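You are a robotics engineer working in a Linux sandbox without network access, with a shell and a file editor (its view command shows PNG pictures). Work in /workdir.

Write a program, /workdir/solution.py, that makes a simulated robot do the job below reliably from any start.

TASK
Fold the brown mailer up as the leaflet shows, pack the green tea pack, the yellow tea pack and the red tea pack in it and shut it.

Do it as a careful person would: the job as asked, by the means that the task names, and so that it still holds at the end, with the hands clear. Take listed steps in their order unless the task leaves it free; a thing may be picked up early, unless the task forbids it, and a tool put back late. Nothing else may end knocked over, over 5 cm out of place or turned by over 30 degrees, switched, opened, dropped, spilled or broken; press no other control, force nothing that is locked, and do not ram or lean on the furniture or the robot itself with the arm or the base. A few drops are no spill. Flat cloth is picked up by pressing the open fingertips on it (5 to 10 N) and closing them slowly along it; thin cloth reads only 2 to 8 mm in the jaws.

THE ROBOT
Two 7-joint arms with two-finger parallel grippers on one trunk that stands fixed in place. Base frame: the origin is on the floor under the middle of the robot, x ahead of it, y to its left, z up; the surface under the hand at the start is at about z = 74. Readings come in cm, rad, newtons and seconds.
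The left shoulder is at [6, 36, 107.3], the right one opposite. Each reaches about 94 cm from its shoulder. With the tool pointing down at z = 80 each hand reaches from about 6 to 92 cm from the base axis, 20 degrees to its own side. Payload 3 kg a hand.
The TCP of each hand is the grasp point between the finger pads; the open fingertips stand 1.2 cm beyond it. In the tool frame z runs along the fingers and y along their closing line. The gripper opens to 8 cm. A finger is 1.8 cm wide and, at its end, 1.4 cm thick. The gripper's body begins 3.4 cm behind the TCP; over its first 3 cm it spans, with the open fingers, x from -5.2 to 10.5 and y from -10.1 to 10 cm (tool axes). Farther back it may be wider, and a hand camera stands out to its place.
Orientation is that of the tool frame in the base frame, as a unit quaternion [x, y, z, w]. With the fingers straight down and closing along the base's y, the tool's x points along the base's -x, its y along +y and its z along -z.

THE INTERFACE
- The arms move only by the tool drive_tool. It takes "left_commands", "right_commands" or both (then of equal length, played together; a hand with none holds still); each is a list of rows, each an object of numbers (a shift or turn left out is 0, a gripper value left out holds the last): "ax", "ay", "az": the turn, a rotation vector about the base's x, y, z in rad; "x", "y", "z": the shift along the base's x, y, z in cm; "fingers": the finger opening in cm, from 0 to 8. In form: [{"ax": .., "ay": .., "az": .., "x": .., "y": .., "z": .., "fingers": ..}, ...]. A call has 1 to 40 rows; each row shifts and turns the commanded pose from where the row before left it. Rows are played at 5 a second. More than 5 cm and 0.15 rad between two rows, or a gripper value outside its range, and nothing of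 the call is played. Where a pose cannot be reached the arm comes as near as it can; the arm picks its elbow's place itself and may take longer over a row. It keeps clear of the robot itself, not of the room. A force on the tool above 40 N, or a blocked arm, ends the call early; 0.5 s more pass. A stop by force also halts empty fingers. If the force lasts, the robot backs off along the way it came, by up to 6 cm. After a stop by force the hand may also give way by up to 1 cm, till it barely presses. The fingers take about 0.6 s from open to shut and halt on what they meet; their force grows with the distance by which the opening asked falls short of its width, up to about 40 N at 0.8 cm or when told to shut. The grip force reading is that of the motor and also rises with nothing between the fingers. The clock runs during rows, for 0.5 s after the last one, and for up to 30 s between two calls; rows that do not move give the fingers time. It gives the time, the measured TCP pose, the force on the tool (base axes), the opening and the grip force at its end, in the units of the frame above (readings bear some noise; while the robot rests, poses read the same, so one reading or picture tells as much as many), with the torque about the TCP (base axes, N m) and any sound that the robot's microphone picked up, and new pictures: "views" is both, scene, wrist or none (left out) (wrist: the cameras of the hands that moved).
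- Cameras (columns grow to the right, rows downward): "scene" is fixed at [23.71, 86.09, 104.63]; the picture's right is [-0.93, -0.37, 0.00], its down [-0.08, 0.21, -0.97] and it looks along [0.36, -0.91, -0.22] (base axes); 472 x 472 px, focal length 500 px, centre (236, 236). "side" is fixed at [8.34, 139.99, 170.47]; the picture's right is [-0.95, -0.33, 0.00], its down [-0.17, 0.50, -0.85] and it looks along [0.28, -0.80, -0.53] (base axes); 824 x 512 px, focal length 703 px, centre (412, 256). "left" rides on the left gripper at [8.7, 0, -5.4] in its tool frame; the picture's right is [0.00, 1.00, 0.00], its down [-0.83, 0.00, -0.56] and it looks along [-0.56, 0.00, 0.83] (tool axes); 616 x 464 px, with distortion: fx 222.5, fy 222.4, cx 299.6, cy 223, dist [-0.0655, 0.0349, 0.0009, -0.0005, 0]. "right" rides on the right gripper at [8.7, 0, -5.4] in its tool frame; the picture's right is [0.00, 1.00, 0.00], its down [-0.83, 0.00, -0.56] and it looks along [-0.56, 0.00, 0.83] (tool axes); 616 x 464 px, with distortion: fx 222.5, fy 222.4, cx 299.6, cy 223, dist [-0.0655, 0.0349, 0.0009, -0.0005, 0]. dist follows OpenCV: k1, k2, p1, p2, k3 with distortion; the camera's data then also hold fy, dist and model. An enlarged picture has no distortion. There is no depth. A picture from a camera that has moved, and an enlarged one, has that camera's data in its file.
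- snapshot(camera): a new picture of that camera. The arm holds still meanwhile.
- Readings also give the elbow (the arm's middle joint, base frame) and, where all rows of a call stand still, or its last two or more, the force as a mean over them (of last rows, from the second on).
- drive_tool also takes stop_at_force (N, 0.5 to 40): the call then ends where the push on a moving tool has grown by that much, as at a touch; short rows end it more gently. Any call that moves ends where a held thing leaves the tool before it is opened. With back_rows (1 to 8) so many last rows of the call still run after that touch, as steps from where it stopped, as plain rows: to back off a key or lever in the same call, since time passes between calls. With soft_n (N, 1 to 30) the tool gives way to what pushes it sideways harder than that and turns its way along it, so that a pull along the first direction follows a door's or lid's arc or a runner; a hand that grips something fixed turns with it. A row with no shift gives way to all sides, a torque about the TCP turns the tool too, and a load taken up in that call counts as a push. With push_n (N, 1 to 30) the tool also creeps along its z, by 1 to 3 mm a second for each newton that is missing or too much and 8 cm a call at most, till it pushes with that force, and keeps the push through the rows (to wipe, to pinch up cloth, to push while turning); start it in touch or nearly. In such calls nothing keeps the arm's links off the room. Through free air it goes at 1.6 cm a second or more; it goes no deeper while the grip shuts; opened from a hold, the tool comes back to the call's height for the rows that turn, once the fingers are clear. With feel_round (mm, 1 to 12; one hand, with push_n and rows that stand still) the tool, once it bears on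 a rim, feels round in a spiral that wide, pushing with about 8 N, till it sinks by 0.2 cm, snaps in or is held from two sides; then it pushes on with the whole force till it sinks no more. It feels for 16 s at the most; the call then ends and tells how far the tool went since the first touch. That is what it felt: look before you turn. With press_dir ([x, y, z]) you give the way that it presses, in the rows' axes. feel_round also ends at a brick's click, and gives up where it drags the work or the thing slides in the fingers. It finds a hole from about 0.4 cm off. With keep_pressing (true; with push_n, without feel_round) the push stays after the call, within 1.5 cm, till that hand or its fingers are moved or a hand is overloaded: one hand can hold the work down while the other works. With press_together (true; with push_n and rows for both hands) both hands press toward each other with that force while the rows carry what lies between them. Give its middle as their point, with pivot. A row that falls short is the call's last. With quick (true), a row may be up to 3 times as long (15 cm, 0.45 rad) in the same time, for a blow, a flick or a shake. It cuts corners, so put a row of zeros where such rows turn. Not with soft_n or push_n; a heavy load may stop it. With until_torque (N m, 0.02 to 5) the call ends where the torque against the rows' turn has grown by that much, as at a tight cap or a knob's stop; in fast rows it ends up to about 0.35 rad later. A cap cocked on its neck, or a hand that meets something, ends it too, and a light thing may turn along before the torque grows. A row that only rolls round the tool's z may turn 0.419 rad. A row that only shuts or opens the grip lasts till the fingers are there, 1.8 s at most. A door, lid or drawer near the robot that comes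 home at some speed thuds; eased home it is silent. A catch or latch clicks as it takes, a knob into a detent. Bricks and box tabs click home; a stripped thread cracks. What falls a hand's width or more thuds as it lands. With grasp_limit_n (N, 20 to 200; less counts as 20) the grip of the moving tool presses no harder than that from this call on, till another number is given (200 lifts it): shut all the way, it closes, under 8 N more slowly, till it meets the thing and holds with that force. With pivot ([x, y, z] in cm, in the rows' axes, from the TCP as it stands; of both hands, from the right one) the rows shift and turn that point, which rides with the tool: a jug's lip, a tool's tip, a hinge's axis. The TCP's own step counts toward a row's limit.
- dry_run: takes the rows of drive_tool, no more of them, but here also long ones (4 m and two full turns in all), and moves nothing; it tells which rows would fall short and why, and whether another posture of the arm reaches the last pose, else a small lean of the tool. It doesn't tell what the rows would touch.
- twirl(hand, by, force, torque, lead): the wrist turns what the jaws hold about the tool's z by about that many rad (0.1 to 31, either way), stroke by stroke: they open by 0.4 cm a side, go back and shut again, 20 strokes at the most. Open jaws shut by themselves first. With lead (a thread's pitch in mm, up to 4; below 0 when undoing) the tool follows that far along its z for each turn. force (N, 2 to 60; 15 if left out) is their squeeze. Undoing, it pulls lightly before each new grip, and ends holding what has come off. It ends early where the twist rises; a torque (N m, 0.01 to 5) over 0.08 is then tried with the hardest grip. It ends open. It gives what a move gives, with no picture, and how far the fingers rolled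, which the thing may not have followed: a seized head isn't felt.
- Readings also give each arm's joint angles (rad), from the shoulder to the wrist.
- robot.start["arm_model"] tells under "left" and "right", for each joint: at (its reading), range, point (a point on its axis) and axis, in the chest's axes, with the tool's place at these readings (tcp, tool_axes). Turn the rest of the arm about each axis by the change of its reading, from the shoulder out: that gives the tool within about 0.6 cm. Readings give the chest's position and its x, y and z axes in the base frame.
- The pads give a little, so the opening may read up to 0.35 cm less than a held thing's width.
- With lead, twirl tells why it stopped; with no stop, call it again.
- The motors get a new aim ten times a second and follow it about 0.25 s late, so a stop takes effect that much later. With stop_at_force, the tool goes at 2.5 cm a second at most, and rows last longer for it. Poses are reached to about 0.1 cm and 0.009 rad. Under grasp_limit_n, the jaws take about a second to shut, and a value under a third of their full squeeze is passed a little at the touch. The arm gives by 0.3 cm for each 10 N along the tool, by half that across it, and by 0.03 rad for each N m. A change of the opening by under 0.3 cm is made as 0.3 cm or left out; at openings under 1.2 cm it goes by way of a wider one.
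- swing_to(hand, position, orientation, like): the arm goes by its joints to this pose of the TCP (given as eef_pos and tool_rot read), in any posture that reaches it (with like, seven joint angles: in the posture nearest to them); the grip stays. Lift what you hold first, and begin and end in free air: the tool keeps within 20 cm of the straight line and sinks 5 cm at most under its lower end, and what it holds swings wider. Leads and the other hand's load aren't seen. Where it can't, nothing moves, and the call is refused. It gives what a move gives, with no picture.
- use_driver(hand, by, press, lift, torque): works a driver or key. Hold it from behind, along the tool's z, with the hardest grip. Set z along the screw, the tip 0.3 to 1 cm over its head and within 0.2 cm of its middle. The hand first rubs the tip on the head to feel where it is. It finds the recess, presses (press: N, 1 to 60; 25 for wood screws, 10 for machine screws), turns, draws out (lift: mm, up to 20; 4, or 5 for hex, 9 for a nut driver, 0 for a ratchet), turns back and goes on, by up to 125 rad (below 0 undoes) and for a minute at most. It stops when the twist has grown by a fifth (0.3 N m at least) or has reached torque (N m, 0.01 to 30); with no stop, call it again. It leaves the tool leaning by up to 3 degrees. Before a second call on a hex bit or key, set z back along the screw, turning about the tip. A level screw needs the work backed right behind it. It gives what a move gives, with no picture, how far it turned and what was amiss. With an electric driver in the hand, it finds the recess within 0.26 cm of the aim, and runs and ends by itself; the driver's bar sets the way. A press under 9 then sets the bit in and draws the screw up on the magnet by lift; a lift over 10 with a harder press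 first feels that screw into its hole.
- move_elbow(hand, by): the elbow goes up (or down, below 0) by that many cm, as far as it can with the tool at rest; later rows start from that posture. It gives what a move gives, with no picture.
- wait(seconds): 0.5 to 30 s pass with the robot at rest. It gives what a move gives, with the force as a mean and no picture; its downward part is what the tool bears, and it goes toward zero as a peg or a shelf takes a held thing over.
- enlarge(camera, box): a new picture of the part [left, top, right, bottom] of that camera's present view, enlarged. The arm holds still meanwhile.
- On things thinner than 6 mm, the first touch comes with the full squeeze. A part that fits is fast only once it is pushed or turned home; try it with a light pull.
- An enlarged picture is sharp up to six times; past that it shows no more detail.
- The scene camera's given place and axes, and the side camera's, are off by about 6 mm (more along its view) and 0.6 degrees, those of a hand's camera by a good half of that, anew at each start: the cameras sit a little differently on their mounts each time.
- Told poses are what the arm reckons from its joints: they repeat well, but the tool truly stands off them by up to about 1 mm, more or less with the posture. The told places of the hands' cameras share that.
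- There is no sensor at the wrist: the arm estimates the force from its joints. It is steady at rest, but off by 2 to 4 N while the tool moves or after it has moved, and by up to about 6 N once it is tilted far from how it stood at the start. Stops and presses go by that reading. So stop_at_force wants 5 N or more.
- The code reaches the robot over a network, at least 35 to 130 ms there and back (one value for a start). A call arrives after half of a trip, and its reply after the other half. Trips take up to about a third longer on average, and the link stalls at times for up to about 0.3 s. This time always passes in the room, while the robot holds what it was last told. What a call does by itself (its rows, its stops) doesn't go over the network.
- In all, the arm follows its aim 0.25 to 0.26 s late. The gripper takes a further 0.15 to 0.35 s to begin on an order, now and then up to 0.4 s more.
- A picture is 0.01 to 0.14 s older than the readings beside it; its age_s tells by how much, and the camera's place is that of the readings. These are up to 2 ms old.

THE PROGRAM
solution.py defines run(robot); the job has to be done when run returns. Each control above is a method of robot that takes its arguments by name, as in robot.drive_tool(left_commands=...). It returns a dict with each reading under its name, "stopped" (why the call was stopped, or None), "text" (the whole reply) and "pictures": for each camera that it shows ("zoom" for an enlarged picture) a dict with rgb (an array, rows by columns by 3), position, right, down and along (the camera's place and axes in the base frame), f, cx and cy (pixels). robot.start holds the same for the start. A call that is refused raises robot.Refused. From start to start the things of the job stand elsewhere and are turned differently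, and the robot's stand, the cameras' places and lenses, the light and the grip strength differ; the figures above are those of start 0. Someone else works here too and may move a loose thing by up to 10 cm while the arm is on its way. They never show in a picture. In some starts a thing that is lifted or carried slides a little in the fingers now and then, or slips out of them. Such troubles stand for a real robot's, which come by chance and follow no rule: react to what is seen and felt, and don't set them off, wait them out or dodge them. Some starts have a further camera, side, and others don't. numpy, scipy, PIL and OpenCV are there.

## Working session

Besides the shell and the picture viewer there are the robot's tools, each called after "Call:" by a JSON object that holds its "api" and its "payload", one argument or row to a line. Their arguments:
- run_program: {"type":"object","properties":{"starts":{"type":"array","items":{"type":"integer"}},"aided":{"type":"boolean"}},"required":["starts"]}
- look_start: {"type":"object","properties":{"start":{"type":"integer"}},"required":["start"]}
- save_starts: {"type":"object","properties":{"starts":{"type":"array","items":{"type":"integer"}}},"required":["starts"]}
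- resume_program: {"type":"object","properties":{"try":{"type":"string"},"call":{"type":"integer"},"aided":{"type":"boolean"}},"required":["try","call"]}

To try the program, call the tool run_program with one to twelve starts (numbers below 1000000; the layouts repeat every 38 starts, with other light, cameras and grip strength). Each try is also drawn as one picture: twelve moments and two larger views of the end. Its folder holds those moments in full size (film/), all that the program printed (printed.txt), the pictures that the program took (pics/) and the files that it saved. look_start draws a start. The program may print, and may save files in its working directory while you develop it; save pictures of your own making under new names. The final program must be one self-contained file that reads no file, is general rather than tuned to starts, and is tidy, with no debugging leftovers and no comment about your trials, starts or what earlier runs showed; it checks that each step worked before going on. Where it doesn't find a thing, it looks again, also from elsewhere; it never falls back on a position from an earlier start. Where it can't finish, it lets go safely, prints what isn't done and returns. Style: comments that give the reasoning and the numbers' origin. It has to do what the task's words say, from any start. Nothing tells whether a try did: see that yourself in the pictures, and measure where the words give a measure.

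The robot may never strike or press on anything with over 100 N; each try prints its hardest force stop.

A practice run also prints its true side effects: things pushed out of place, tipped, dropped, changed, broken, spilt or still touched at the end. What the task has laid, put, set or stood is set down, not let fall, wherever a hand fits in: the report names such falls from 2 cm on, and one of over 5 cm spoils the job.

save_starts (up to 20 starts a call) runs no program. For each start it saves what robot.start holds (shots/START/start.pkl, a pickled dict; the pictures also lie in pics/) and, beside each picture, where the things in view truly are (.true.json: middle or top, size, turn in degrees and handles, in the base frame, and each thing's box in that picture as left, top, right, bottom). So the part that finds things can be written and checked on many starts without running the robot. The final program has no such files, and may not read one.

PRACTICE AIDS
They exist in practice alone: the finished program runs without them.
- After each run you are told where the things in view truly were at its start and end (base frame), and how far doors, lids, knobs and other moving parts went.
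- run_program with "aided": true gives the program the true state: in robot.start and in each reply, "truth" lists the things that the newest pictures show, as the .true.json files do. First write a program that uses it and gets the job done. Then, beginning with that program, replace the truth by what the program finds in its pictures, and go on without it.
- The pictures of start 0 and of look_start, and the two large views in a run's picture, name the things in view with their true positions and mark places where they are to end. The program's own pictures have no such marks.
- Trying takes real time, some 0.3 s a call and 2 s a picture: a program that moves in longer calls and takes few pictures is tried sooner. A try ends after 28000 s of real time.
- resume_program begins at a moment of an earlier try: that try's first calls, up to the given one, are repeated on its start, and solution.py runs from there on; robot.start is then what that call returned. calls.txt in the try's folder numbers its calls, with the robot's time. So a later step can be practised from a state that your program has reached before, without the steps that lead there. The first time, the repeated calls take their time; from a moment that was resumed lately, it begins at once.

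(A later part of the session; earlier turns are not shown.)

Call:
{"api": "run_program", "payload": {
  "starts": [1012,1013,1014,1015,1016,1017,1018,1019,1020,1021,1022,1023]
}}

```text
start 1012: the program ran to its end; ended at 906 s after 442 calls; force stops 0; side effects: none; picture: runs/133_start1012/film.png
truly, at the start (base frame, cm): brown mailer middle [56.9, -5.8, 74.1], turned -62.0 degrees; green tea pack middle [61.7, 24.4, 75.5], turned 136.0 degrees; brown mailer inside top [57.2, -5.6, 74.3], turned -62.0 degrees; yellow tea pack middle [52.8, -44.8, 75.5], turned 75.0 degrees; red tea pack middle [56.9, -33.5, 75.5], turned -172.0 degrees; brown mailer left lid wing middle [67.2, 12.1, 74.1], turned to 0.0 degrees (shut 90.0, open 0.0); brown mailer left back ear middle [58.7, 9.0, 74.1], turned to 0.0 degrees (shut 90.0, open 0.0); brown mailer lid middle [72.2, 2.5, 74.1], turned to -0.0 degrees (shut 90.0, open 0.0); brown mailer left inner wall middle [47.7, 11.1, 74.1], turned to 0.0 degrees (shut 90.0, open 0.0); brown mailer left wall top middle [49.3, 8.3, 74.1], turned to 0.0 degrees (shut 90.0, open 0.0); brown mailer left outer wall middle [50.8, 5.4, 74.1], turned to -0.0 degrees (shut 90.0, open 0.0); brown mailer tuck flap middle [79.5, 6.5, 74.1], turned to -0.0 degrees (shut 90.0, open 0.0); brown mailer back wall middle [64.6, -1.6, 74.1], turned to -0.0 degrees (shut 90.0, open 0.0); brown mailer right front ear middle [55.0, -20.5, 74.1], turned to -0.0 degrees (shut 90.0, open 0.0); brown mailer left front ear middle [43.5, 0.7, 74.1], turned to -0.0 degrees (shut 90.0, open 0.0); brown mailer right lid wing middle [77.5, -6.9, 74.1], turned to 0.0 degrees (shut 90.0, open 0.0)
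truly, at the end (base frame, cm): brown mailer middle [53.4, -0.4, 74.1], turned -102.0 degrees; green tea pack middle [54.6, 5.6, 75.8], turned 78.0 degrees; brown mailer inside top [53.8, -0.5, 74.3], turned -102.0 degrees; yellow tea pack middle [53.6, 1.7, 75.8], turned 78.0 degrees; red tea pack middle [52.2, -4.4, 75.8], turned 78.0 degrees; brown mailer right wall top middle [51.4, -9.7, 80.0], turned to 88.6 degrees (shut 90.0, open 0.0); brown mailer left wall top middle [55.4, 8.9, 80.0], turned to 88.4 degrees (shut 90.0, open 0.0); brown mailer right outer wall middle [51.3, -10.0, 77.1], turned to 89.5 degrees (shut 90.0, open 0.0); brown mailer right lid wing middle [51.6, -8.8, 77.7], turned to 92.7 degrees (shut 90.0, open 0.0); brown mailer right back ear middle [54.6, -10.4, 76.9], turned to 89.5 degrees (shut 90.0, open 0.0); brown mailer right inner wall middle [51.5, -9.3, 77.1], turned to 90.7 degrees (shut 90.0, open 0.0); brown mailer left front ear middle [52.1, 9.6, 77.0], turned to 89.5 degrees (shut 90.0, open 0.0); brown mailer right front ear middle [48.1, -9.0, 77.0], turned to 89.5 degrees (shut 90.0, open 0.0); brown mailer left outer wall middle [55.5, 9.2, 77.1], turned to 89.5 degrees (shut 90.0, open 0.0); brown mailer left lid wing middle [55.2, 8.0, 77.7], turned to 93.2 degrees (shut 90.0, open 0.0); brown mailer left inner wall middle [55.3, 8.5, 77.1], turned to 90.9 degrees (shut 90.0, open 0.0)
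truly, parts that move: brown mailer left lid wing turns from 90 (shut) to 0 (open) degrees: 0 at the start, 0 to 159 on the way, 93.2 at the end; brown mailer left back ear turns from 90 (shut) to 0 (open) degrees: 0 at the start, 0 to 158.7 on the way, 89.5 at the end; brown mailer lid turns from 90 (shut) to 0 (open) degrees: -0 at the start, -1.3 to 90.2 on the way, 90.2 at the end; brown mailer left inner wall turns from 90 (shut) to 0 (open) degrees: 0 at the start, 0 to 109 on the way, 90.9 at the end; brown mailer left wall top turns from 90 (shut) to 0 (open) degrees: 0 at the start, 0 to 99.3 on the way, 88.4 at the end; brown mailer left outer wall turns from 90 (shut) to 0 (open) degrees: -0 at the start, -0 to 90.5 on the way, 89.5 at the end; brown mailer tuck flap turns from 90 (shut) to 0 (open) degrees: -0 at the start, -0.5 to 111.1 on the way, 89.4 at the end; brown mailer back wall turns from 90 (shut) to 0 (open) degrees: -0 at the start, -0 to 91.3 on the way, 91.1 at the end
The mailer is folded, packed and shut.

start 1013: the program ran to its end; ended at 926 s after 444 calls; force stops 0; side effects: none; picture: runs/133_start1013/film.png
truly, at the start (base frame, cm): brown mailer middle [67.9, 4.2, 74.1], turned 43.0 degrees; green tea pack middle [77.0, 38.4, 75.5], turned 80.0 degrees; brown mailer inside top [67.6, 4.5, 74.3], turned 43.0 degrees; yellow tea pack middle [74.7, -24.5, 75.5], turned -57.0 degrees; red tea pack middle [65.8, -36.4, 75.5], turned -91.0 degrees; brown mailer lid middle [55.9, 16.8, 74.1], turned to -0.0 degrees (shut 90.0, open 0.0); brown mailer right lid wing middle [63.7, 24.4, 74.1], turned to 0.0 degrees (shut 90.0, open 0.0); brown mailer tuck flap middle [50.2, 22.8, 74.1], turned to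 -0.0 degrees (shut 90.0, open 0.0); brown mailer back wall middle [61.8, 10.6, 74.1], turned to -0.0 degrees (shut 90.0, open 0.0); brown mailer right back ear middle [70.7, 18.8, 74.1], turned to 0.0 degrees (shut 90.0, open 0.0); brown mailer left lid wing middle [48.0, 9.5, 74.1], turned to 0.0 degrees (shut 90.0, open 0.0); brown mailer left inner wall middle [54.0, -9.0, 74.1], turned to 0.0 degrees (shut 90.0, open 0.0); brown mailer left front ear middle [65.1, -10.4, 74.1], turned to -0.0 degrees (shut 90.0, open 0.0); brown mailer left back ear middle [53.2, 2.1, 74.1], turned to 0.0 degrees (shut 90.0, open 0.0); brown mailer left wall top middle [56.3, -6.8, 74.1], turned to 0.0 degrees (shut 90.0, open 0.0); brown mailer right outer wall middle [77.2, 13.0, 74.1], turned to -0.0 degrees (shut 90.0, open 0.0)
truly, at the end (base frame, cm): brown mailer middle [59.3, -0.1, 74.1], turned -103.0 degrees; green tea pack middle [61.0, 6.0, 75.8], turned 76.0 degrees; brown mailer inside top [59.7, -0.2, 74.3], turned -103.0 degrees; yellow tea pack middle [59.7, 2.1, 75.8], turned -104.0 degrees; red tea pack middle [58.3, -3.7, 75.8], turned -103.0 degrees; brown mailer right wall top middle [57.0, -9.4, 80.0], turned to 88.4 degrees (shut 90.0, open 0.0); brown mailer left wall top middle [61.5, 9.1, 80.0], turned to 88.4 degrees (shut 90.0, open 0.0); brown mailer right outer wall middle [57.0, -9.7, 77.1], turned to 89.5 degrees (shut 90.0, open 0.0); brown mailer right front ear middle [53.8, -8.6, 77.0], turned to 89.5 degrees (shut 90.0, open 0.0); brown mailer right lid wing middle [57.2, -8.5, 77.7], turned to 92.5 degrees (shut 90.0, open 0.0); brown mailer left front ear middle [58.2, 9.9, 77.0], turned to 89.5 degrees (shut 90.0, open 0.0); brown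 mailer right inner wall middle [57.1, -9.0, 77.1], turned to 90.9 degrees (shut 90.0, open 0.0); brown mailer right back ear middle [60.2, -10.1, 76.9], turned to 89.5 degrees (shut 90.0, open 0.0); brown mailer left outer wall middle [61.6, 9.5, 77.1], turned to 89.5 degrees (shut 90.0, open 0.0); brown mailer left lid wing middle [61.2, 8.3, 77.7], turned to 90.9 degrees (shut 90.0, open 0.0); brown mailer left inner wall middle [61.4, 8.8, 77.1], turned to 90.9 degrees (shut 90.0, open 0.0)
truly, parts that move: brown mailer lid turns from 90 (shut) to 0 (open) degrees: -0 at the start, -1.8 to 89.5 on the way, 89.5 at the end; brown mailer right lid wing turns from 90 (shut) to 0 (open) degrees: 0 at the start, 0 to 158 on the way, 92.5 at the end; brown mailer tuck flap turns from 90 (shut) to 0 (open) degrees: -0 at the start, -0.1 to 110.7 on the way, 90.1 at the end; brown mailer back wall turns from 90 (shut) to 0 (open) degrees: -0 at the start, -0 to 91.3 on the way, 91.2 at the end; brown mailer right back ear turns from 90 (shut) to 0 (open) degrees: 0 at the start, 0 to 156 on the way, 89.5 at the end; brown mailer left lid wing turns from 90 (shut) to 0 (open) degrees: 0 at the start, 0 to 155.3 on the way, 90.9 at the end; brown mailer left inner wall turns from 90 (shut) to 0 (open) degrees: 0 at the start, 0 to 109 on the way, 90.9 at the end; brown mailer left front ear turns from 90 (shut) to 0 (open) degrees: -0 at the start, -1 to 157.7 on the way, 89.5 at the end
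The mailer is folded, packed and shut.

start 1014: the program ran to its end; ended at 953 s after 483 calls; force stops 0; side effects: none; picture: runs/133_start1014/film.png
truly, at the start (base frame, cm): brown mailer middle [59.0, -10.0, 74.1], turned -91.0 degrees; green tea pack middle [79.3, 19.6, 75.5], turned -99.0 degrees; brown mailer inside top [59.4, -10.0, 74.3], turned -91.0 degrees; yellow tea pack middle [70.9, -37.1, 75.5], turned 90.0 degrees; red tea pack middle [87.6, -27.3, 75.5], turned 176.0 degrees; brown mailer right inner wall middle [58.8, -29.2, 74.1], turned to 0.0 degrees (shut 90.0, open 0.0); brown mailer right wall top middle [58.8, -26.0, 74.1], turned to 0.0 degrees (shut 90.0, open 0.0); brown mailer right outer wall middle [58.9, -22.8, 74.1], turned to -0.0 degrees (shut 90.0, open 0.0); brown mailer right front ear middle [50.2, -22.0, 74.1], turned to -0.0 degrees (shut 90.0, open 0.0); brown mailer left inner wall middle [59.3, 9.1, 74.1], turned to 0.0 degrees (shut 90.0, open 0.0); brown mailer left wall top middle [59.2, 5.9, 74.1], turned to 0.0 degrees (shut 90.0, open 0.0); brown mailer right back ear middle [67.6, -22.2, 74.1], turned to 0.0 degrees (shut 90.0, open 0.0); brown mailer left back ear middle [67.8, 2.0, 74.1], turned to 0.0 degrees (shut 90.0, open 0.0); brown mailer left outer wall middle [59.2, 2.7, 74.1], turned to -0.0 degrees (shut 90.0, open 0.0); brown mailer left lid wing middle [76.7, 0.6, 74.1], turned to 0.0 degrees (shut 90.0, open 0.0); brown mailer left front ear middle [50.5, 2.2, 74.1], turned to -0.0 degrees (shut 90.0, open 0.0)
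truly, at the end (base frame, cm): brown mailer middle [59.7, -1.1, 74.1], turned -104.0 degrees; green tea pack middle [61.1, 4.9, 75.8], turned -105.0 degrees; brown mailer inside top [60.1, -1.2, 74.3], turned -104.0 degrees; yellow tea pack middle [60.3, 0.9, 75.8], turned 75.0 degrees; red tea pack middle [58.8, -5.2, 75.8], turned 75.0 degrees; brown mailer right wall top middle [57.3, -10.3, 80.0], turned to 87.6 degrees (shut 90.0, open 0.0); brown mailer right outer wall middle [57.2, -10.6, 77.1], turned to 89.5 degrees (shut 90.0, open 0.0); brown mailer right front ear middle [54.1, -9.5, 77.0], turned to 89.5 degrees (shut 90.0, open 0.0); brown mailer right lid wing middle [57.5, -9.4, 77.7], turned to 93.3 degrees (shut 90.0, open 0.0); brown mailer right inner wall middle [57.4, -9.9, 77.1], turned to 91.6 degrees (shut 90.0, open 0.0); brown mailer left wall top middle [62.1, 8.1, 80.0], turned to 88.6 degrees (shut 90.0, open 0.0); brown mailer right back ear middle [60.4, -11.1, 76.9], turned to 89.5 degrees (shut 90.0, open 0.0); brown mailer left front ear middle [58.8, 9.0, 77.0], turned to 89.5 degrees (shut 90.0, open 0.0); brown mailer left outer wall middle [62.1, 8.5, 77.1], turned to 89.5 degrees (shut 90.0, open 0.0); brown mailer left lid wing middle [61.8, 7.3, 77.7], turned to 90.8 degrees (shut 90.0, open 0.0); brown mailer left inner wall middle [62.0, 7.8, 77.1], turned to 90.7 degrees (shut 90.0, open 0.0)
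truly, parts that move: brown mailer right inner wall turns from 90 (shut) to 0 (open) degrees: 0 at the start, 0 to 112.1 on the way, 91.6 at the end; brown mailer right wall top turns from 90 (shut) to 0 (open) degrees: 0 at the start, 0 to 89.3 on the way, 87.6 at the end; brown mailer right outer wall turns from 90 (shut) to 0 (open) degrees: -0 at the start, -0 to 90.3 on the way, 89.5 at the end; brown mailer right front ear turns from 90 (shut) to 0 (open) degrees: -0 at the start, -0 to 156 on the way, 89.5 at the end; brown mailer left inner wall turns from 90 (shut) to 0 (open) degrees: 0 at the start, 0 to 105.3 on the way, 90.7 at the end; brown mailer left wall top turns from 90 (shut) to 0 (open) degrees: 0 at the start, 0 to 98.2 on the way, 88.6 at the end; brown mailer right back ear turns from 90 (shut) to 0 (open) degrees: 0 at the start, 0 to 155.9 on the way, 89.5 at the end; brown mailer left back ear turns from 90 (shut) to 0 (open) degrees: 0 at the start, 0 to 158.4 on the way, 89.5 at the end
The mailer is folded, packed and shut.

start 1015: the program ran to its end; ended at 921 s after 461 calls; force stops 0; side effects: none; picture: runs/133_start1015/film.png
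truly, at the start (base frame, cm): brown mailer middle [53.3, 11.5, 74.1], turned -120.0 degrees; green tea pack middle [46.9, 40.8, 75.5], turned 48.0 degrees; brown mailer inside top [53.7, 11.3, 74.3], turned -120.0 degrees; yellow tea pack middle [58.0, -15.5, 75.5], turned 157.0 degrees; red tea pack middle [75.4, -13.7, 75.5], turned 70.0 degrees; brown mailer left front ear middle [51.9, 26.3, 74.1], turned to -0.0 degrees (shut 90.0, open 0.0); brown mailer right lid wing middle [63.1, -6.7, 74.1], turned to 0.0 degrees (shut 90.0, open 0.0); brown mailer left outer wall middle [59.8, 22.5, 74.1], turned to -0.0 degrees (shut 90.0, open 0.0); brown mailer left wall top middle [61.4, 25.3, 74.1], turned to 0.0 degrees (shut 90.0, open 0.0); brown mailer front wall middle [45.8, 15.9, 74.1], turned to 0.0 degrees (shut 90.0, open 0.0); brown mailer left inner wall middle [63.0, 28.0, 74.1], turned to 0.0 degrees (shut 90.0, open 0.0); brown mailer tuck flap middle [75.6, -1.5, 74.1], turned to -0.0 degrees (shut 90.0, open 0.0); brown mailer lid middle [68.4, 2.7, 74.1], turned to -0.0 degrees (shut 90.0, open 0.0); brown mailer right back ear middle [54.7, -3.4, 74.1], turned to 0.0 degrees (shut 90.0, open 0.0); brown mailer left back ear middle [66.9, 17.6, 74.1], turned to 0.0 degrees (shut 90.0, open 0.0); brown mailer back wall middle [61.0, 7.0, 74.1], turned to -0.0 degrees (shut 90.0, open 0.0)
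truly, at the end (base frame, cm): brown mailer middle [54.3, -0.4, 74.1], turned -103.0 degrees; green tea pack middle [55.4, 6.1, 75.8], turned 77.0 degrees; brown mailer inside top [54.7, -0.5, 74.3], turned -103.0 degrees; yellow tea pack middle [54.4, 2.2, 75.8], turned 77.0 degrees; red tea pack middle [52.9, -4.0, 75.8], turned 77.0 degrees; brown mailer right wall top middle [52.1, -9.6, 80.0], turned to 89.1 degrees (shut 90.0, open 0.0); brown mailer left wall top middle [56.5, 8.9, 80.0], turned to 88.6 degrees (shut 90.0, open 0.0); brown mailer right outer wall middle [52.0, -10.0, 77.1], turned to 89.5 degrees (shut 90.0, open 0.0); brown mailer right back ear middle [55.3, -10.4, 76.9], turned to 89.5 degrees (shut 90.0, open 0.0); brown mailer right lid wing middle [52.4, -8.7, 77.6], turned to 93.8 degrees (shut 90.0, open 0.0); brown mailer right inner wall middle [52.2, -9.3, 77.1], turned to 90.2 degrees (shut 90.0, open 0.0); brown mailer left front ear middle [53.2, 9.7, 77.0], turned to 89.5 degrees (shut 90.0, open 0.0); brown mailer right front ear middle [48.9, -8.9, 77.0], turned to 89.5 degrees (shut 90.0, open 0.0); brown mailer left outer wall middle [56.6, 9.2, 77.1], turned to 89.5 degrees (shut 90.0, open 0.0); brown mailer left lid wing middle [56.3, 8.1, 77.6], turned to 88.9 degrees (shut 90.0, open 0.0); brown mailer left inner wall middle [56.4, 8.5, 77.1], turned to 90.7 degrees (shut 90.0, open 0.0)
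truly, parts that move: brown mailer left front ear turns from 90 (shut) to 0 (open) degrees: -0 at the start, -0.8 to 159 on the way, 89.5 at the end; brown mailer right lid wing turns from 90 (shut) to 0 (open) degrees: 0 at the start, 0 to 161.3 on the way, 93.8 at the end; brown mailer left outer wall turns from 90 (shut) to 0 (open) degrees: -0 at the start, -0.1 to 90 on the way, 89.5 at the end; brown mailer left wall top turns from 90 (shut) to 0 (open) degrees: 0 at the start, 0 to 98.1 on the way, 88.6 at the end; brown mailer front wall turns from 90 (shut) to 0 (open) degrees: 0 at the start, 0 to 91.9 on the way, 89.3 at the end; brown mailer left inner wall turns from 90 (shut) to 0 (open) degrees: 0 at the start, 0 to 109.5 on the way, 90.7 at the end; brown mailer tuck flap turns from 90 (shut) to 0 (open) degrees: -0 at the start, -0.8 to 111.3 on the way, 88.3 at the end; brown mailer lid turns from 90 (shut) to 0 (open) degrees: -0 at the start, -1.5 to 91.3 on the way, 91.2 at the end
The mailer is folded, packed and shut.

start 1016: the program ran to its end; ended at 932 s after 461 calls; force stops 0; side effects: none; picture: runs/133_start1016/film.png
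truly, at the start (base frame, cm): brown mailer middle [60.8, 5.2, 74.1], turned -23.0 degrees; green tea pack middle [64.0, 42.8, 75.5], turned -75.0 degrees; brown mailer inside top [60.9, 5.5, 74.3], turned -23.0 degrees; yellow tea pack middle [48.9, -16.6, 75.5], turned 147.0 degrees; red tea pack middle [58.1, -25.2, 75.5], turned -94.0 degrees; brown mailer left lid wing middle [57.6, 25.6, 74.1], turned to 0.0 degrees (shut 90.0, open 0.0); brown mailer tuck flap middle [70.8, 28.9, 74.1], turned to -0.0 degrees (shut 90.0, open 0.0); brown mailer lid middle [67.6, 21.2, 74.1], turned to -0.0 degrees (shut 90.0, open 0.0); brown mailer left back ear middle [53.0, 17.9, 74.1], turned to 0.0 degrees (shut 90.0, open 0.0); brown mailer back wall middle [64.2, 13.3, 74.1], turned to -0.0 degrees (shut 90.0, open 0.0); brown mailer right front ear middle [68.5, -7.5, 74.1], turned to -0.0 degrees (shut 90.0, open 0.0); brown mailer right lid wing middle [77.6, 17.1, 74.1], turned to 0.0 degrees (shut 90.0, open 0.0); brown mailer left outer wall middle [49.0, 10.1, 74.1], turned to -0.0 degrees (shut 90.0, open 0.0); brown mailer left wall top middle [46.0, 11.4, 74.1], turned to 0.0 degrees (shut 90.0, open 0.0); brown mailer front wall middle [57.3, -2.9, 74.1], turned to 0.0 degrees (shut 90.0, open 0.0); brown mailer left inner wall middle [43.1, 12.7, 74.1], turned to 0.0 degrees (shut 90.0, open 0.0)
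truly, at the end (base frame, cm): brown mailer middle [54.4, -0.7, 74.1], turned -104.0 degrees; green tea pack middle [55.8, 5.3, 75.8], turned -104.0 degrees; brown mailer inside top [54.8, -0.8, 74.3], turned -104.0 degrees; yellow tea pack middle [55.0, 1.3, 75.8], turned 76.0 degrees; red tea pack middle [53.4, -4.8, 75.8], turned -104.0 degrees; brown mailer right wall top middle [52.1, -10.0, 80.0], turned to 88.1 degrees (shut 90.0, open 0.0); brown mailer left wall top middle [56.7, 8.5, 80.0], turned to 89.2 degrees (shut 90.0, open 0.0); brown mailer right outer wall middle [52.0, -10.3, 77.1], turned to 89.5 degrees (shut 90.0, open 0.0); brown mailer right lid wing middle [52.3, -9.0, 77.7], turned to 93.5 degrees (shut 90.0, open 0.0); brown mailer right back ear middle [55.2, -10.7, 76.9], turned to 89.5 degrees (shut 90.0, open 0.0); brown mailer right inner wall middle [52.1, -9.6, 77.1], turned to 91.2 degrees (shut 90.0, open 0.0); brown mailer right front ear middle [48.8, -9.1, 76.9], turned to 89.5 degrees (shut 90.0, open 0.0); brown mailer left front ear middle [53.5, 9.3, 76.9], turned to 89.5 degrees (shut 90.0, open 0.0); brown mailer left outer wall middle [56.8, 8.8, 77.1], turned to 89.5 degrees (shut 90.0, open 0.0); brown mailer left lid wing middle [56.5, 7.6, 77.7], turned to 93.1 degrees (shut 90.0, open 0.0); brown mailer left inner wall middle [56.6, 8.1, 77.1], turned to 90.1 degrees (shut 90.0, open 0.0)
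truly, parts that move: brown mailer left lid wing turns from 90 (shut) to 0 (open) degrees: 0 at the start, 0 to 158.9 on the way, 93.1 at the end; brown mailer tuck flap turns from 90 (shut) to 0 (open) degrees: -0 at the start, -0 to 121.7 on the way, 89.2 at the end; brown mailer lid turns from 90 (shut) to 0 (open) degrees: -0 at the start, -1.6 to 90.4 on the way, 90.4 at the end; brown mailer left back ear turns from 90 (shut) to 0 (open) degrees: 0 at the start, 0 to 158.3 on the way, 89.5 at the end; brown mailer back wall turns from 90 (shut) to 0 (open) degrees: -0 at the start, -0 to 91.3 on the way, 91 at the end; brown mailer right front ear turns from 90 (shut) to 0 (open) degrees: -0 at the start, -0 to 157.1 on the way, 89.5 at the end; brown mailer right lid wing turns from 90 (shut) to 0 (open) degrees: 0 at the start, 0 to 159.8 on the way, 93.5 at the end; brown mailer left outer wall turns from 90 (shut) to 0 (open) degrees: -0 at the start, -0 to 90.3 on the way, 89.5 at the end
The mailer is folded, packed and shut.

start 1017: the program ran to its end; ended at 1012 s after 499 calls; force stops 0; side effects: none; picture: runs/133_start1017/film.png
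truly, at the start (base frame, cm): brown mailer middle [60.2, 1.4, 74.1], turned 112.0 degrees; green tea pack middle [56.0, 33.4, 75.5], turned 146.0 degrees; brown mailer inside top [59.8, 1.2, 74.3], turned 112.0 degrees; yellow tea pack middle [59.1, -28.7, 75.5], turned 154.0 degrees; red tea pack middle [44.0, -25.8, 75.5], turned -179.0 degrees; brown mailer left lid wing middle [48.1, -15.4, 74.1], turned to 0.0 degrees (shut 90.0, open 0.0); brown mailer left back ear middle [56.8, -13.1, 74.1], turned to 0.0 degrees (shut 90.0, open 0.0); brown mailer left wall top middle [66.3, -13.4, 74.1], turned to 0.0 degrees (shut 90.0, open 0.0); brown mailer left inner wall middle [67.5, -16.4, 74.1], turned to 0.0 degrees (shut 90.0, open 0.0); brown mailer left outer wall middle [65.1, -10.4, 74.1], turned to -0.0 degrees (shut 90.0, open 0.0); brown mailer lid middle [44.1, -5.3, 74.1], turned to -0.0 degrees (shut 90.0, open 0.0); brown mailer back wall middle [52.1, -2.0, 74.1], turned to -0.0 degrees (shut 90.0, open 0.0); brown mailer tuck flap middle [36.4, -8.5, 74.1], turned to -0.0 degrees (shut 90.0, open 0.0); brown mailer right front ear middle [63.6, 15.8, 74.1], turned to -0.0 degrees (shut 90.0, open 0.0); brown mailer right inner wall middle [52.9, 19.1, 74.1], turned to 0.0 degrees (shut 90.0, open 0.0); brown mailer right wall top middle [54.1, 16.1, 74.1], turned to 0.0 degrees (shut 90.0, open 0.0)
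truly, at the end (base frame, cm): brown mailer middle [52.2, -0.1, 74.1], turned -104.0 degrees; green tea pack middle [53.5, 6.1, 75.8], turned 77.0 degrees; brown mailer inside top [52.6, -0.2, 74.3], turned -104.0 degrees; yellow tea pack middle [52.3, 2.2, 75.8], turned 77.0 degrees; red tea pack middle [50.9, -3.8, 75.8], turned 77.0 degrees; brown mailer right wall top middle [49.9, -9.4, 80.0], turned to 88.4 degrees (shut 90.0, open 0.0); brown mailer left wall top middle [54.4, 9.1, 80.0], turned to 87.8 degrees (shut 90.0, open 0.0); brown mailer right outer wall middle [49.9, -9.7, 77.1], turned to 89.5 degrees (shut 90.0, open 0.0); brown mailer left front ear middle [51.2, 9.9, 77.0], turned to 89.5 degrees (shut 90.0, open 0.0); brown mailer right back ear middle [53.1, -10.1, 76.9], turned to 89.5 degrees (shut 90.0, open 0.0); brown mailer right lid wing middle [50.1, -8.5, 77.6], turned to 93.0 degrees (shut 90.0, open 0.0); brown mailer right inner wall middle [50.0, -9.0, 77.1], turned to 90.9 degrees (shut 90.0, open 0.0); brown mailer left outer wall middle [54.5, 9.4, 77.1], turned to 89.5 degrees (shut 90.0, open 0.0); brown mailer right front ear middle [46.7, -8.6, 77.0], turned to 89.5 degrees (shut 90.0, open 0.0); brown mailer left lid wing middle [54.2, 8.3, 77.6], turned to 92.0 degrees (shut 90.0, open 0.0); brown mailer left inner wall middle [54.3, 8.8, 77.1], turned to 91.5 degrees (shut 90.0, open 0.0)
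truly, parts that move: brown mailer left lid wing turns from 90 (shut) to 0 (open) degrees: 0 at the start, 0 to 158.2 on the way, 92 at the end; brown mailer left back ear turns from 90 (shut) to 0 (open) degrees: 0 at the start, 0 to 158.9 on the way, 89.5 at the end; brown mailer left wall top turns from 90 (shut) to 0 (open) degrees: 0 at the start, 0 to 89.1 on the way, 87.8 at the end; brown mailer left inner wall turns from 90 (shut) to 0 (open) degrees: 0 at the start, 0 to 109.7 on the way, 91.5 at the end; brown mailer left outer wall turns from 90 (shut) to 0 (open) degrees: -0 at the start, -0 to 90 on the way, 89.5 at the end; brown mailer lid turns from 90 (shut) to 0 (open) degrees: -0 at the start, -1.4 to 90.8 on the way, 90.8 at the end; brown mailer back wall turns from 90 (shut) to 0 (open) degrees: -0 at the start, -0 to 91.3 on the way, 91.2 at the end; brown mailer tuck flap turns from 90 (shut) to 0 (open) degrees: -0 at the start, -0.6 to 113.9 on the way, 88.8 at the end
The mailer is folded, packed and shut.

start 1018: the program ran to its end; ended at 939 s after 483 calls; force stops 0; side effects: none; picture: runs/133_start1018/film.png
truly, at the start (base frame, cm): brown mailer middle [44.1, 17.7, 74.1], turned -100.0 degrees; green tea pack middle [57.4, 42.4, 75.5], turned -64.0 degrees; brown mailer inside top [44.5, 17.6, 74.3], turned -100.0 degrees; yellow tea pack middle [50.2, -15.6, 75.5], turned -40.0 degrees; red tea pack middle [61.0, -26.8, 75.5], turned 16.0 degrees; brown mailer left back ear middle [54.8, 28.1, 74.1], turned to 0.0 degrees (shut 90.0, open 0.0); brown mailer left outer wall middle [46.3, 30.2, 74.1], turned to -0.0 degrees (shut 90.0, open 0.0); brown mailer left lid wing middle [63.3, 25.3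, 74.1], turned to 0.0 degrees (shut 90.0, open 0.0); brown mailer left wall top middle [46.9, 33.4, 74.1], turned to 0.0 degrees (shut 90.0, open 0.0); brown mailer left inner wall middle [47.5, 36.6, 74.1], turned to 0.0 degrees (shut 90.0, open 0.0); brown mailer right lid wing middle [59.6, 4.0, 74.1], turned to 0.0 degrees (shut 90.0, open 0.0); brown mailer back wall middle [52.8, 16.2, 74.1], turned to -0.0 degrees (shut 90.0, open 0.0); brown mailer lid middle [61.3, 14.7, 74.1], turned to -0.0 degrees (shut 90.0, open 0.0); brown mailer right back ear middle [50.6, 4.3, 74.1], turned to 0.0 degrees (shut 90.0, open 0.0); brown mailer left front ear middle [37.7, 31.1, 74.1], turned to -0.0 degrees (shut 90.0, open 0.0); brown mailer right inner wall middle [40.8, -1.2, 74.1], turned to 0.0 degrees (shut 90.0, open 0.0)
truly, at the end (base frame, cm): brown mailer middle [54.5, -1.1, 74.1], turned -105.0 degrees; green tea pack middle [55.9, 4.9, 75.8], turned -106.0 degrees; brown mailer inside top [54.9, -1.2, 74.3], turned -105.0 degrees; yellow tea pack middle [55.4, 0.8, 75.8], turned -106.0 degrees; red tea pack middle [53.8, -5.2, 75.8], turned -106.0 degrees; brown mailer right wall top middle [52.1, -10.3, 80.0], turned to 89.0 degrees (shut 90.0, open 0.0); brown mailer left wall top middle [57.0, 8.1, 80.0], turned to 88.9 degrees (shut 90.0, open 0.0); brown mailer right outer wall middle [52.0, -10.6, 77.1], turned to 89.5 degrees (shut 90.0, open 0.0); brown mailer right lid wing middle [52.3, -9.4, 77.8], turned to 93.0 degrees (shut 90.0, open 0.0); brown mailer right back ear middle [55.2, -11.1, 76.9], turned to 89.5 degrees (shut 90.0, open 0.0); brown mailer right inner wall middle [52.2, -10.0, 77.1], turned to 90.3 degrees (shut 90.0, open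 0.0); brown mailer right front ear middle [48.9, -9.5, 77.0], turned to 89.5 degrees (shut 90.0, open 0.0); brown mailer left front ear middle [53.8, 8.9, 77.0], turned to 89.5 degrees (shut 90.0, open 0.0); brown mailer left outer wall middle [57.1, 8.4, 77.1], turned to 89.5 degrees (shut 90.0, open 0.0); brown mailer left lid wing middle [56.7, 7.2, 77.8], turned to 92.8 degrees (shut 90.0, open 0.0); brown mailer left inner wall middle [56.9, 7.7, 77.1], turned to 90.3 degrees (shut 90.0, open 0.0)
truly, parts that move: brown mailer left back ear turns from 90 (shut) to 0 (open) degrees: 0 at the start, 0 to 156.3 on the way, 89.5 at the end; brown mailer left outer wall turns from 90 (shut) to 0 (open) degrees: -0 at the start, -0 to 90.4 on the way, 89.5 at the end; brown mailer left lid wing turns from 90 (shut) to 0 (open) degrees: 0 at the start, 0 to 158.6 on the way, 92.8 at the end; brown mailer left wall top turns from 90 (shut) to 0 (open) degrees: 0 at the start, 0 to 99.3 on the way, 88.9 at the end; brown mailer left inner wall turns from 90 (shut) to 0 (open) degrees: 0 at the start, 0 to 108.7 on the way, 90.3 at the end; brown mailer right lid wing turns from 90 (shut) to 0 (open) degrees: 0 at the start, 0 to 159 on the way, 93 at the end; brown mailer back wall turns from 90 (shut) to 0 (open) degrees: -0 at the start, -0 to 91.3 on the way, 91.2 at the end; brown mailer lid turns from 90 (shut) to 0 (open) degrees: -0 at the start, -1.7 to 89.4 on the way, 89.4 at the end
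The mailer is folded, packed and shut.

start 1019: the program ran to its end; ended at 953 s after 491 calls; force stops 0; side effects: none; picture: runs/133_start1019/film.png
truly, at the start (base frame, cm): brown mailer middle [62.2, -10.1, 74.1], turned 31.0 degrees; green tea pack middle [68.6, 20.5, 75.5], turned 34.0 degrees; brown mailer inside top [61.9, -9.7, 74.3], turned 31.0 degrees; yellow tea pack middle [53.5, -46.6, 75.5], turned 134.0 degrees; red tea pack middle [82.6, -34.3, 75.5], turned -22.0 degrees; brown mailer tuck flap middle [48.8, 11.9, 74.1], turned to -0.0 degrees (shut 90.0, open 0.0); brown mailer lid middle [53.1, 4.8, 74.1], turned to -0.0 degrees (shut 90.0, open 0.0); brown mailer left inner wall middle [45.8, -20.0, 74.1], turned to 0.0 degrees (shut 90.0, open 0.0); brown mailer left front ear middle [56.3, -23.8, 74.1], turned to -0.0 degrees (shut 90.0, open 0.0); brown mailer left lid wing middle [43.8, -0.7, 74.1], turned to 0.0 degrees (shut 90.0, open 0.0); brown mailer left wall top middle [48.5, -18.4, 74.1], turned to 0.0 degrees (shut 90.0, open 0.0); brown mailer back wall middle [57.6, -2.5, 74.1], turned to -0.0 degrees (shut 90.0, open 0.0); brown mailer left outer wall middle [51.2, -16.7, 74.1], turned to -0.0 degrees (shut 90.0, open 0.0); brown mailer right lid wing middle [62.3, 10.6, 74.1], turned to 0.0 degrees (shut 90.0, open 0.0); brown mailer left back ear middle [47.3, -8.9, 74.1], turned to 0.0 degrees (shut 90.0, open 0.0); brown mailer right back ear middle [68.0, 3.6, 74.1], turned to 0.0 degrees (shut 90.0, open 0.0)
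truly, at the end (base frame, cm): brown mailer middle [53.6, -0.2, 74.1], turned -105.0 degrees; green tea pack middle [55.4, 5.9, 75.8], turned 75.0 degrees; brown mailer inside top [54.0, -0.3, 74.3], turned -105.0 degrees; yellow tea pack middle [54.1, 2.0, 75.8], turned 75.0 degrees; red tea pack middle [52.6, -3.9, 75.8], turned -104.0 degrees; brown mailer right wall top middle [51.1, -9.4, 80.0], turned to 89.8 degrees (shut 90.0, open 0.0); brown mailer left wall top middle [56.1, 9.0, 80.0], turned to 88.1 degrees (shut 90.0, open 0.0); brown mailer right outer wall middle [51.1, -9.7, 77.1], turned to 89.5 degrees (shut 90.0, open 0.0); brown mailer left front ear middle [52.9, 9.9, 77.0], turned to 89.5 degrees (shut 90.0, open 0.0); brown mailer right back ear middle [54.3, -10.2, 76.9], turned to 89.5 degrees (shut 90.0, open 0.0); brown mailer right lid wing middle [51.3, -8.5, 77.7], turned to 92.7 degrees (shut 90.0, open 0.0); brown mailer right inner wall middle [51.2, -9.0, 77.1], turned to 89.5 degrees (shut 90.0, open 0.0); brown mailer right front ear middle [47.9, -8.5, 77.0], turned to 89.5 degrees (shut 90.0, open 0.0); brown mailer left outer wall middle [56.2, 9.3, 77.1], turned to 89.5 degrees (shut 90.0, open 0.0); brown mailer left lid wing middle [55.8, 8.2, 77.7], turned to 90.7 degrees (shut 90.0, open 0.0); brown mailer left inner wall middle [56.0, 8.7, 77.1], turned to 91.1 degrees (shut 90.0, open 0.0)
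truly, parts that move: brown mailer tuck flap turns from 90 (shut) to 0 (open) degrees: -0 at the start, -0.3 to 111.4 on the way, 90.1 at the end; brown mailer lid turns from 90 (shut) to 0 (open) degrees: -0 at the start, -1.3 to 89.5 on the way, 89.5 at the end; brown mailer left inner wall turns from 90 (shut) to 0 (open) degrees: 0 at the start, 0 to 109.9 on the way, 91.1 at the end; brown mailer left front ear turns from 90 (shut) to 0 (open) degrees: -0 at the start, -0.7 to 157.9 on the way, 89.5 at the end; brown mailer left lid wing turns from 90 (shut) to 0 (open) degrees: 0 at the start, 0 to 154.9 on the way, 90.7 at the end; brown mailer left wall top turns from 90 (shut) to 0 (open) degrees: 0 at the start, 0 to 98.1 on the way, 88.1 at the end; brown mailer back wall turns from 90 (shut) to 0 (open) degrees: -0 at the start, -0 to 91.3 on the way, 91.2 at the end; brown mailer left outer wall turns from 90 (shut) to 0 (open) degrees: -0 at the start, -0 to 90 on the way, 89.5 at the end
The mailer is folded, packed and shut.

start 1020: the program ran to its end; ended at 915 s after 461 calls; force stops 0; side effects: none; picture: runs/133_start1020/film.png
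truly, at the start (base frame, cm): brown mailer middle [56.7, 4.8, 74.1], turned -106.0 degrees; green tea pack middle [77.6, 32.8, 75.5], turned 120.0 degrees; brown mailer inside top [57.1, 4.7, 74.3], turned -106.0 degrees; yellow tea pack middle [74.7, -24.7, 75.5], turned -169.0 degrees; red tea pack middle [64.4, -22.8, 75.5], turned -86.0 degrees; brown mailer left front ear middle [51.7, 18.8, 74.1], turned to -0.0 degrees (shut 90.0, open 0.0); brown mailer left outer wall middle [60.3, 17.0, 74.1], turned to -0.0 degrees (shut 90.0, open 0.0); brown mailer left wall top middle [61.2, 20.2, 74.1], turned to 0.0 degrees (shut 90.0, open 0.0); brown mailer left inner wall middle [62.0, 23.2, 74.1], turned to 0.0 degrees (shut 90.0, open 0.0); brown mailer front wall middle [48.3, 7.3, 74.1], turned to 0.0 degrees (shut 90.0, open 0.0); brown mailer left back ear middle [68.4, 14.0, 74.1], turned to 0.0 degrees (shut 90.0, open 0.0); brown mailer right back ear middle [61.6, -9.2, 74.1], turned to 0.0 degrees (shut 90.0, open 0.0); brown mailer right inner wall middle [51.3, -13.6, 74.1], turned to 0.0 degrees (shut 90.0, open 0.0); brown mailer back wall middle [65.2, 2.3, 74.1], turned to -0.0 degrees (shut 90.0, open 0.0); brown mailer right wall top middle [52.2, -10.5, 74.1], turned to 0.0 degrees (shut 90.0, open 0.0); brown mailer right lid wing middle [70.5, -10.5, 74.1], turned to 0.0 degrees (shut 90.0, open 0.0)
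truly, at the end (base frame, cm): brown mailer middle [54.1, -0.9, 74.1], turned -103.0 degrees; green tea pack middle [55.4, 5.2, 75.8], turned 78.0 degrees; brown mailer inside top [54.5, -1.0, 74.3], turned -103.0 degrees; yellow tea pack middle [54.3, 1.3, 75.8], turned 78.0 degrees; red tea pack middle [53.4, -4.7, 75.8], turned -102.0 degrees; brown mailer right wall top middle [52.0, -10.2, 80.0], turned to 88.3 degrees (shut 90.0, open 0.0); brown mailer left wall top middle [56.2, 8.4, 80.0], turned to 87.7 degrees (shut 90.0, open 0.0); brown mailer right outer wall middle [52.0, -10.5, 77.1], turned to 89.5 degrees (shut 90.0, open 0.0); brown mailer right lid wing middle [52.3, -9.2, 77.6], turned to 95.0 degrees (shut 90.0, open 0.0); brown mailer right back ear middle [55.2, -10.9, 76.9], turned to 89.5 degrees (shut 90.0, open 0.0); brown mailer right inner wall middle [52.1, -9.8, 77.1], turned to 91.0 degrees (shut 90.0, open 0.0); brown mailer right front ear middle [48.8, -9.4, 77.0], turned to 89.5 degrees (shut 90.0, open 0.0); brown mailer left front ear middle [52.9, 9.1, 77.0], turned to 89.5 degrees (shut 90.0, open 0.0); brown mailer left outer wall middle [56.3, 8.7, 77.1], turned to 89.5 degrees (shut 90.0, open 0.0); brown mailer left lid wing middle [56.0, 7.6, 77.6], turned to 91.1 degrees (shut 90.0, open 0.0); brown mailer left inner wall middle [56.1, 8.0, 77.1], turned to 91.6 degrees (shut 90.0, open 0.0)
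truly, parts that move: brown mailer left front ear turns from 90 (shut) to 0 (open) degrees: -0 at the start, -0.7 to 157.6 on the way, 89.5 at the end; brown mailer left outer wall turns from 90 (shut) to 0 (open) degrees: -0 at the start, -0 to 90 on the way, 89.5 at the end; brown mailer left wall top turns from 90 (shut) to 0 (open) degrees: 0 at the start, 0 to 90.8 on the way, 87.7 at the end; brown mailer left inner wall turns from 90 (shut) to 0 (open) degrees: 0 at the start, 0 to 107.6 on the way, 91.6 at the end; brown mailer front wall turns from 90 (shut) to 0 (open) degrees: 0 at the start, -0.2 to 91.7 on the way, 89.2 at the end; brown mailer left back ear turns from 90 (shut) to 0 (open) degrees: 0 at the start, 0 to 157.4 on the way, 89.5 at the end; brown mailer right back ear turns from 90 (shut) to 0 (open) degrees: 0 at the start, 0 to 154.8 on the way, 89.5 at the end; brown mailer right inner wall turns from 90 (shut) to 0 (open) degrees: 0 at the start, 0 to 112.1 on the way, 91 at the end
Trying again, as stopped in row 1 (right hand): the held thing left the tool; the commanded pose is now the measured one.
The mailer is folded, packed and shut.

start 1021: the program ran to its end; ended at 999 s after 506 calls; force stops 0; side effects: none; picture: runs/133_start1021/film.png
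truly, at the start (base frame, cm): brown mailer middle [61.2, 8.3, 74.1], turned -178.0 degrees; green tea pack middle [58.9, 29.3, 75.5], turned -27.0 degrees; brown mailer inside top [61.2, 7.9, 74.3], turned -178.0 degrees; yellow tea pack middle [64.0, -27.9, 75.5], turned 12.0 degrees; red tea pack middle [49.2, -21.9, 75.5], turned 12.0 degrees; brown mailer right lid wing middle [50.9, -9.6, 74.1], turned to 0.0 degrees (shut 90.0, open 0.0); brown mailer tuck flap middle [62.0, -17.4, 74.1], turned to -0.0 degrees (shut 90.0, open 0.0); brown mailer right front ear middle [48.8, 16.6, 74.1], turned to -0.0 degrees (shut 90.0, open 0.0); brown mailer lid middle [61.7, -9.1, 74.1], turned to -0.0 degrees (shut 90.0, open 0.0); brown mailer front wall middle [60.9, 17.1, 74.1], turned to 0.0 degrees (shut 90.0, open 0.0); brown mailer right outer wall middle [48.4, 7.9, 74.1], turned to -0.0 degrees (shut 90.0, open 0.0); brown mailer right wall top middle [45.2, 7.8, 74.1], turned to 0.0 degrees (shut 90.0, open 0.0); brown mailer right back ear middle [49.3, -0.7, 74.1], turned to 0.0 degrees (shut 90.0, open 0.0); brown mailer right inner wall middle [42.0, 7.7, 74.1], turned to 0.0 degrees (shut 90.0, open 0.0); brown mailer back wall middle [61.4, -0.5, 74.1], turned to -0.0 degrees (shut 90.0, open 0.0); brown mailer left lid wing middle [72.5, -8.9, 74.1], turned to 0.0 degrees (shut 90.0, open 0.0)
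truly, at the end (base frame, cm): brown mailer middle [52.7, -0.4, 74.1], turned -106.0 degrees; green tea pack middle [54.4, 5.7, 75.8], turned 74.0 degrees; brown mailer inside top [53.1, -0.5, 74.3], turned -106.0 degrees; red tea pack middle [51.5, -4.2, 75.8], turned -106.0 degrees; brown mailer right wall top middle [50.1, -9.5, 80.0], turned to 89.2 degrees (shut 90.0, open 0.0); brown mailer left wall top middle [55.4, 8.8, 80.0], turned to 89.3 degrees (shut 90.0, open 0.0); brown mailer right outer wall middle [50.0, -9.8, 77.1], turned to 89.5 degrees (shut 90.0, open 0.0); brown mailer right back ear middle [53.2, -10.4, 76.9], turned to 89.5 degrees (shut 90.0, open 0.0); brown mailer left front ear middle [52.2, 9.7, 77.0], turned to 89.5 degrees (shut 90.0, open 0.0); brown mailer right lid wing middle [50.3, -8.7, 77.7], turned to 91.5 degrees (shut 90.0, open 0.0); brown mailer right inner wall middle [50.2, -9.1, 77.1], turned to 90.1 degrees (shut 90.0, open 0.0); brown mailer right front ear middle [46.9, -8.6, 77.0], turned to 89.5 degrees (shut 90.0, open 0.0); brown mailer left outer wall middle [55.5, 9.1, 77.1], turned to 89.5 degrees (shut 90.0, open 0.0); brown mailer left lid wing middle [55.1, 7.9, 77.7], turned to 92.9 degrees (shut 90.0, open 0.0); brown mailer left inner wall middle [55.3, 8.4, 77.1], turned to 90.0 degrees (shut 90.0, open 0.0); brown mailer left back ear middle [58.5, 7.9, 76.9], turned to 89.5 degrees (shut 90.0, open 0.0)
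truly, parts that move: brown mailer right lid wing turns from 90 (shut) to 0 (open) degrees: 0 at the start, 0 to 156.3 on the way, 91.5 at the end; brown mailer tuck flap turns from 90 (shut) to 0 (open) degrees: -0 at the start, -0 to 110.9 on the way, 89.2 at the end; brown mailer right front ear turns from 90 (shut) to 0 (open) degrees: -0 at the start, -0 to 155.5 on the way, 89.5 at the end; brown mailer lid turns from 90 (shut) to 0 (open) degrees: -0 at the start, -2.2 to 90.4 on the way, 90.4 at the end; brown mailer front wall turns from 90 (shut) to 0 (open) degrees: 0 at the start, 0 to 91.8 on the way, 89.2 at the end; brown mailer right outer wall turns from 90 (shut) to 0 (open) degrees: -0 at the start, -0 to 90.3 on the way, 89.5 at the end; brown mailer right wall top turns from 90 (shut) to 0 (open) degrees: 0 at the start, 0 to 90.8 on the way, 89.2 at the end; brown mailer right back ear turns from 90 (shut) to 0 (open) degrees: 0 at the start, 0 to 152.8 on the way, 89.5 at the end
The mailer is folded, packed and shut.

start 1022: the program ran to its end; ended at 1722 s after 811 calls; force stops 5, the hardest at 43 N; side effects: none; picture: runs/133_start1022/film.png
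truly, at the start (base frame, cm): brown mailer middle [62.2, 1.7, 74.1], turned -171.0 degrees; green tea pack middle [70.6, 45.8, 75.5], turned -132.0 degrees; brown mailer inside top [62.3, 1.3, 74.3], turned -171.0 degrees; yellow tea pack middle [51.0, -31.5, 75.5], turned 20.0 degrees; red tea pack middle [76.9, -33.6, 75.5], turned 56.0 degrees; brown mailer right lid wing middle [54.1, -17.3, 74.1], turned to 0.0 degrees (shut 90.0, open 0.0); brown mailer front wall middle [60.9, 10.4, 74.1], turned to 0.0 degrees (shut 90.0, open 0.0); brown mailer left front ear middle [72.8, 12.1, 74.1], turned to -0.0 degrees (shut 90.0, open 0.0); brown mailer right back ear middle [51.5, -8.7, 74.1], turned to 0.0 degrees (shut 90.0, open 0.0); brown mailer tuck flap middle [66.1, -23.7, 74.1], turned to -0.0 degrees (shut 90.0, open 0.0); brown mailer right front ear middle [48.9, 8.5, 74.1], turned to -0.0 degrees (shut 90.0, open 0.0); brown mailer lid middle [64.8, -15.5, 74.1], turned to -0.0 degrees (shut 90.0, open 0.0); brown mailer back wall middle [63.5, -7.0, 74.1], turned to -0.0 degrees (shut 90.0, open 0.0); brown mailer right inner wall middle [43.2, -1.2, 74.1], turned to -0.0 degrees (shut 90.0, open 0.0); brown mailer right wall top middle [46.4, -0.7, 74.1], turned to -0.0 degrees (shut 90.0, open 0.0); brown mailer right outer wall middle [49.6, -0.2, 74.1], turned to -0.0 degrees (shut 90.0, open 0.0)
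truly, at the end (base frame, cm): brown mailer middle [73.2, -7.4, 74.1], turned -97.0 degrees; green tea pack middle [73.6, -0.5, 75.8], turned -97.0 degrees; brown mailer inside top [73.6, -7.5, 74.3], turned -97.0 degrees; yellow tea pack middle [74.2, -4.6, 75.8], turned -97.0 degrees; red tea pack middle [72.3, -14.3, 75.8], turned 83.0 degrees; brown mailer right lid wing middle [72.4, -16.0, 82.9], turned to 93.1 degrees (shut 90.0, open 0.0); brown mailer tuck flap middle [69.0, -6.9, 87.7], turned to 67.6 degrees (shut 90.0, open 0.0); brown mailer right wall top middle [72.0, -16.9, 80.0], turned to 87.7 degrees (shut 90.0, open 0.0); brown mailer right front ear middle [68.7, -16.4, 76.9], turned to 89.5 degrees (shut 90.0, open 0.0); brown mailer right outer wall middle [71.9, -17.2, 77.1], turned to 89.5 degrees (shut 90.0, open 0.0); brown mailer right inner wall middle [72.0, -16.5, 77.1], turned to 91.6 degrees (shut 90.0, open 0.0); brown mailer lid middle [75.2, -7.7, 84.2], turned to 40.9 degrees (shut 90.0, open 0.0); brown mailer right back ear middle [75.2, -17.3, 76.9], turned to 89.5 degrees (shut 90.0, open 0.0); brown mailer front wall middle [67.3, -6.7, 77.0], turned to 89.9 degrees (shut 90.0, open 0.0)
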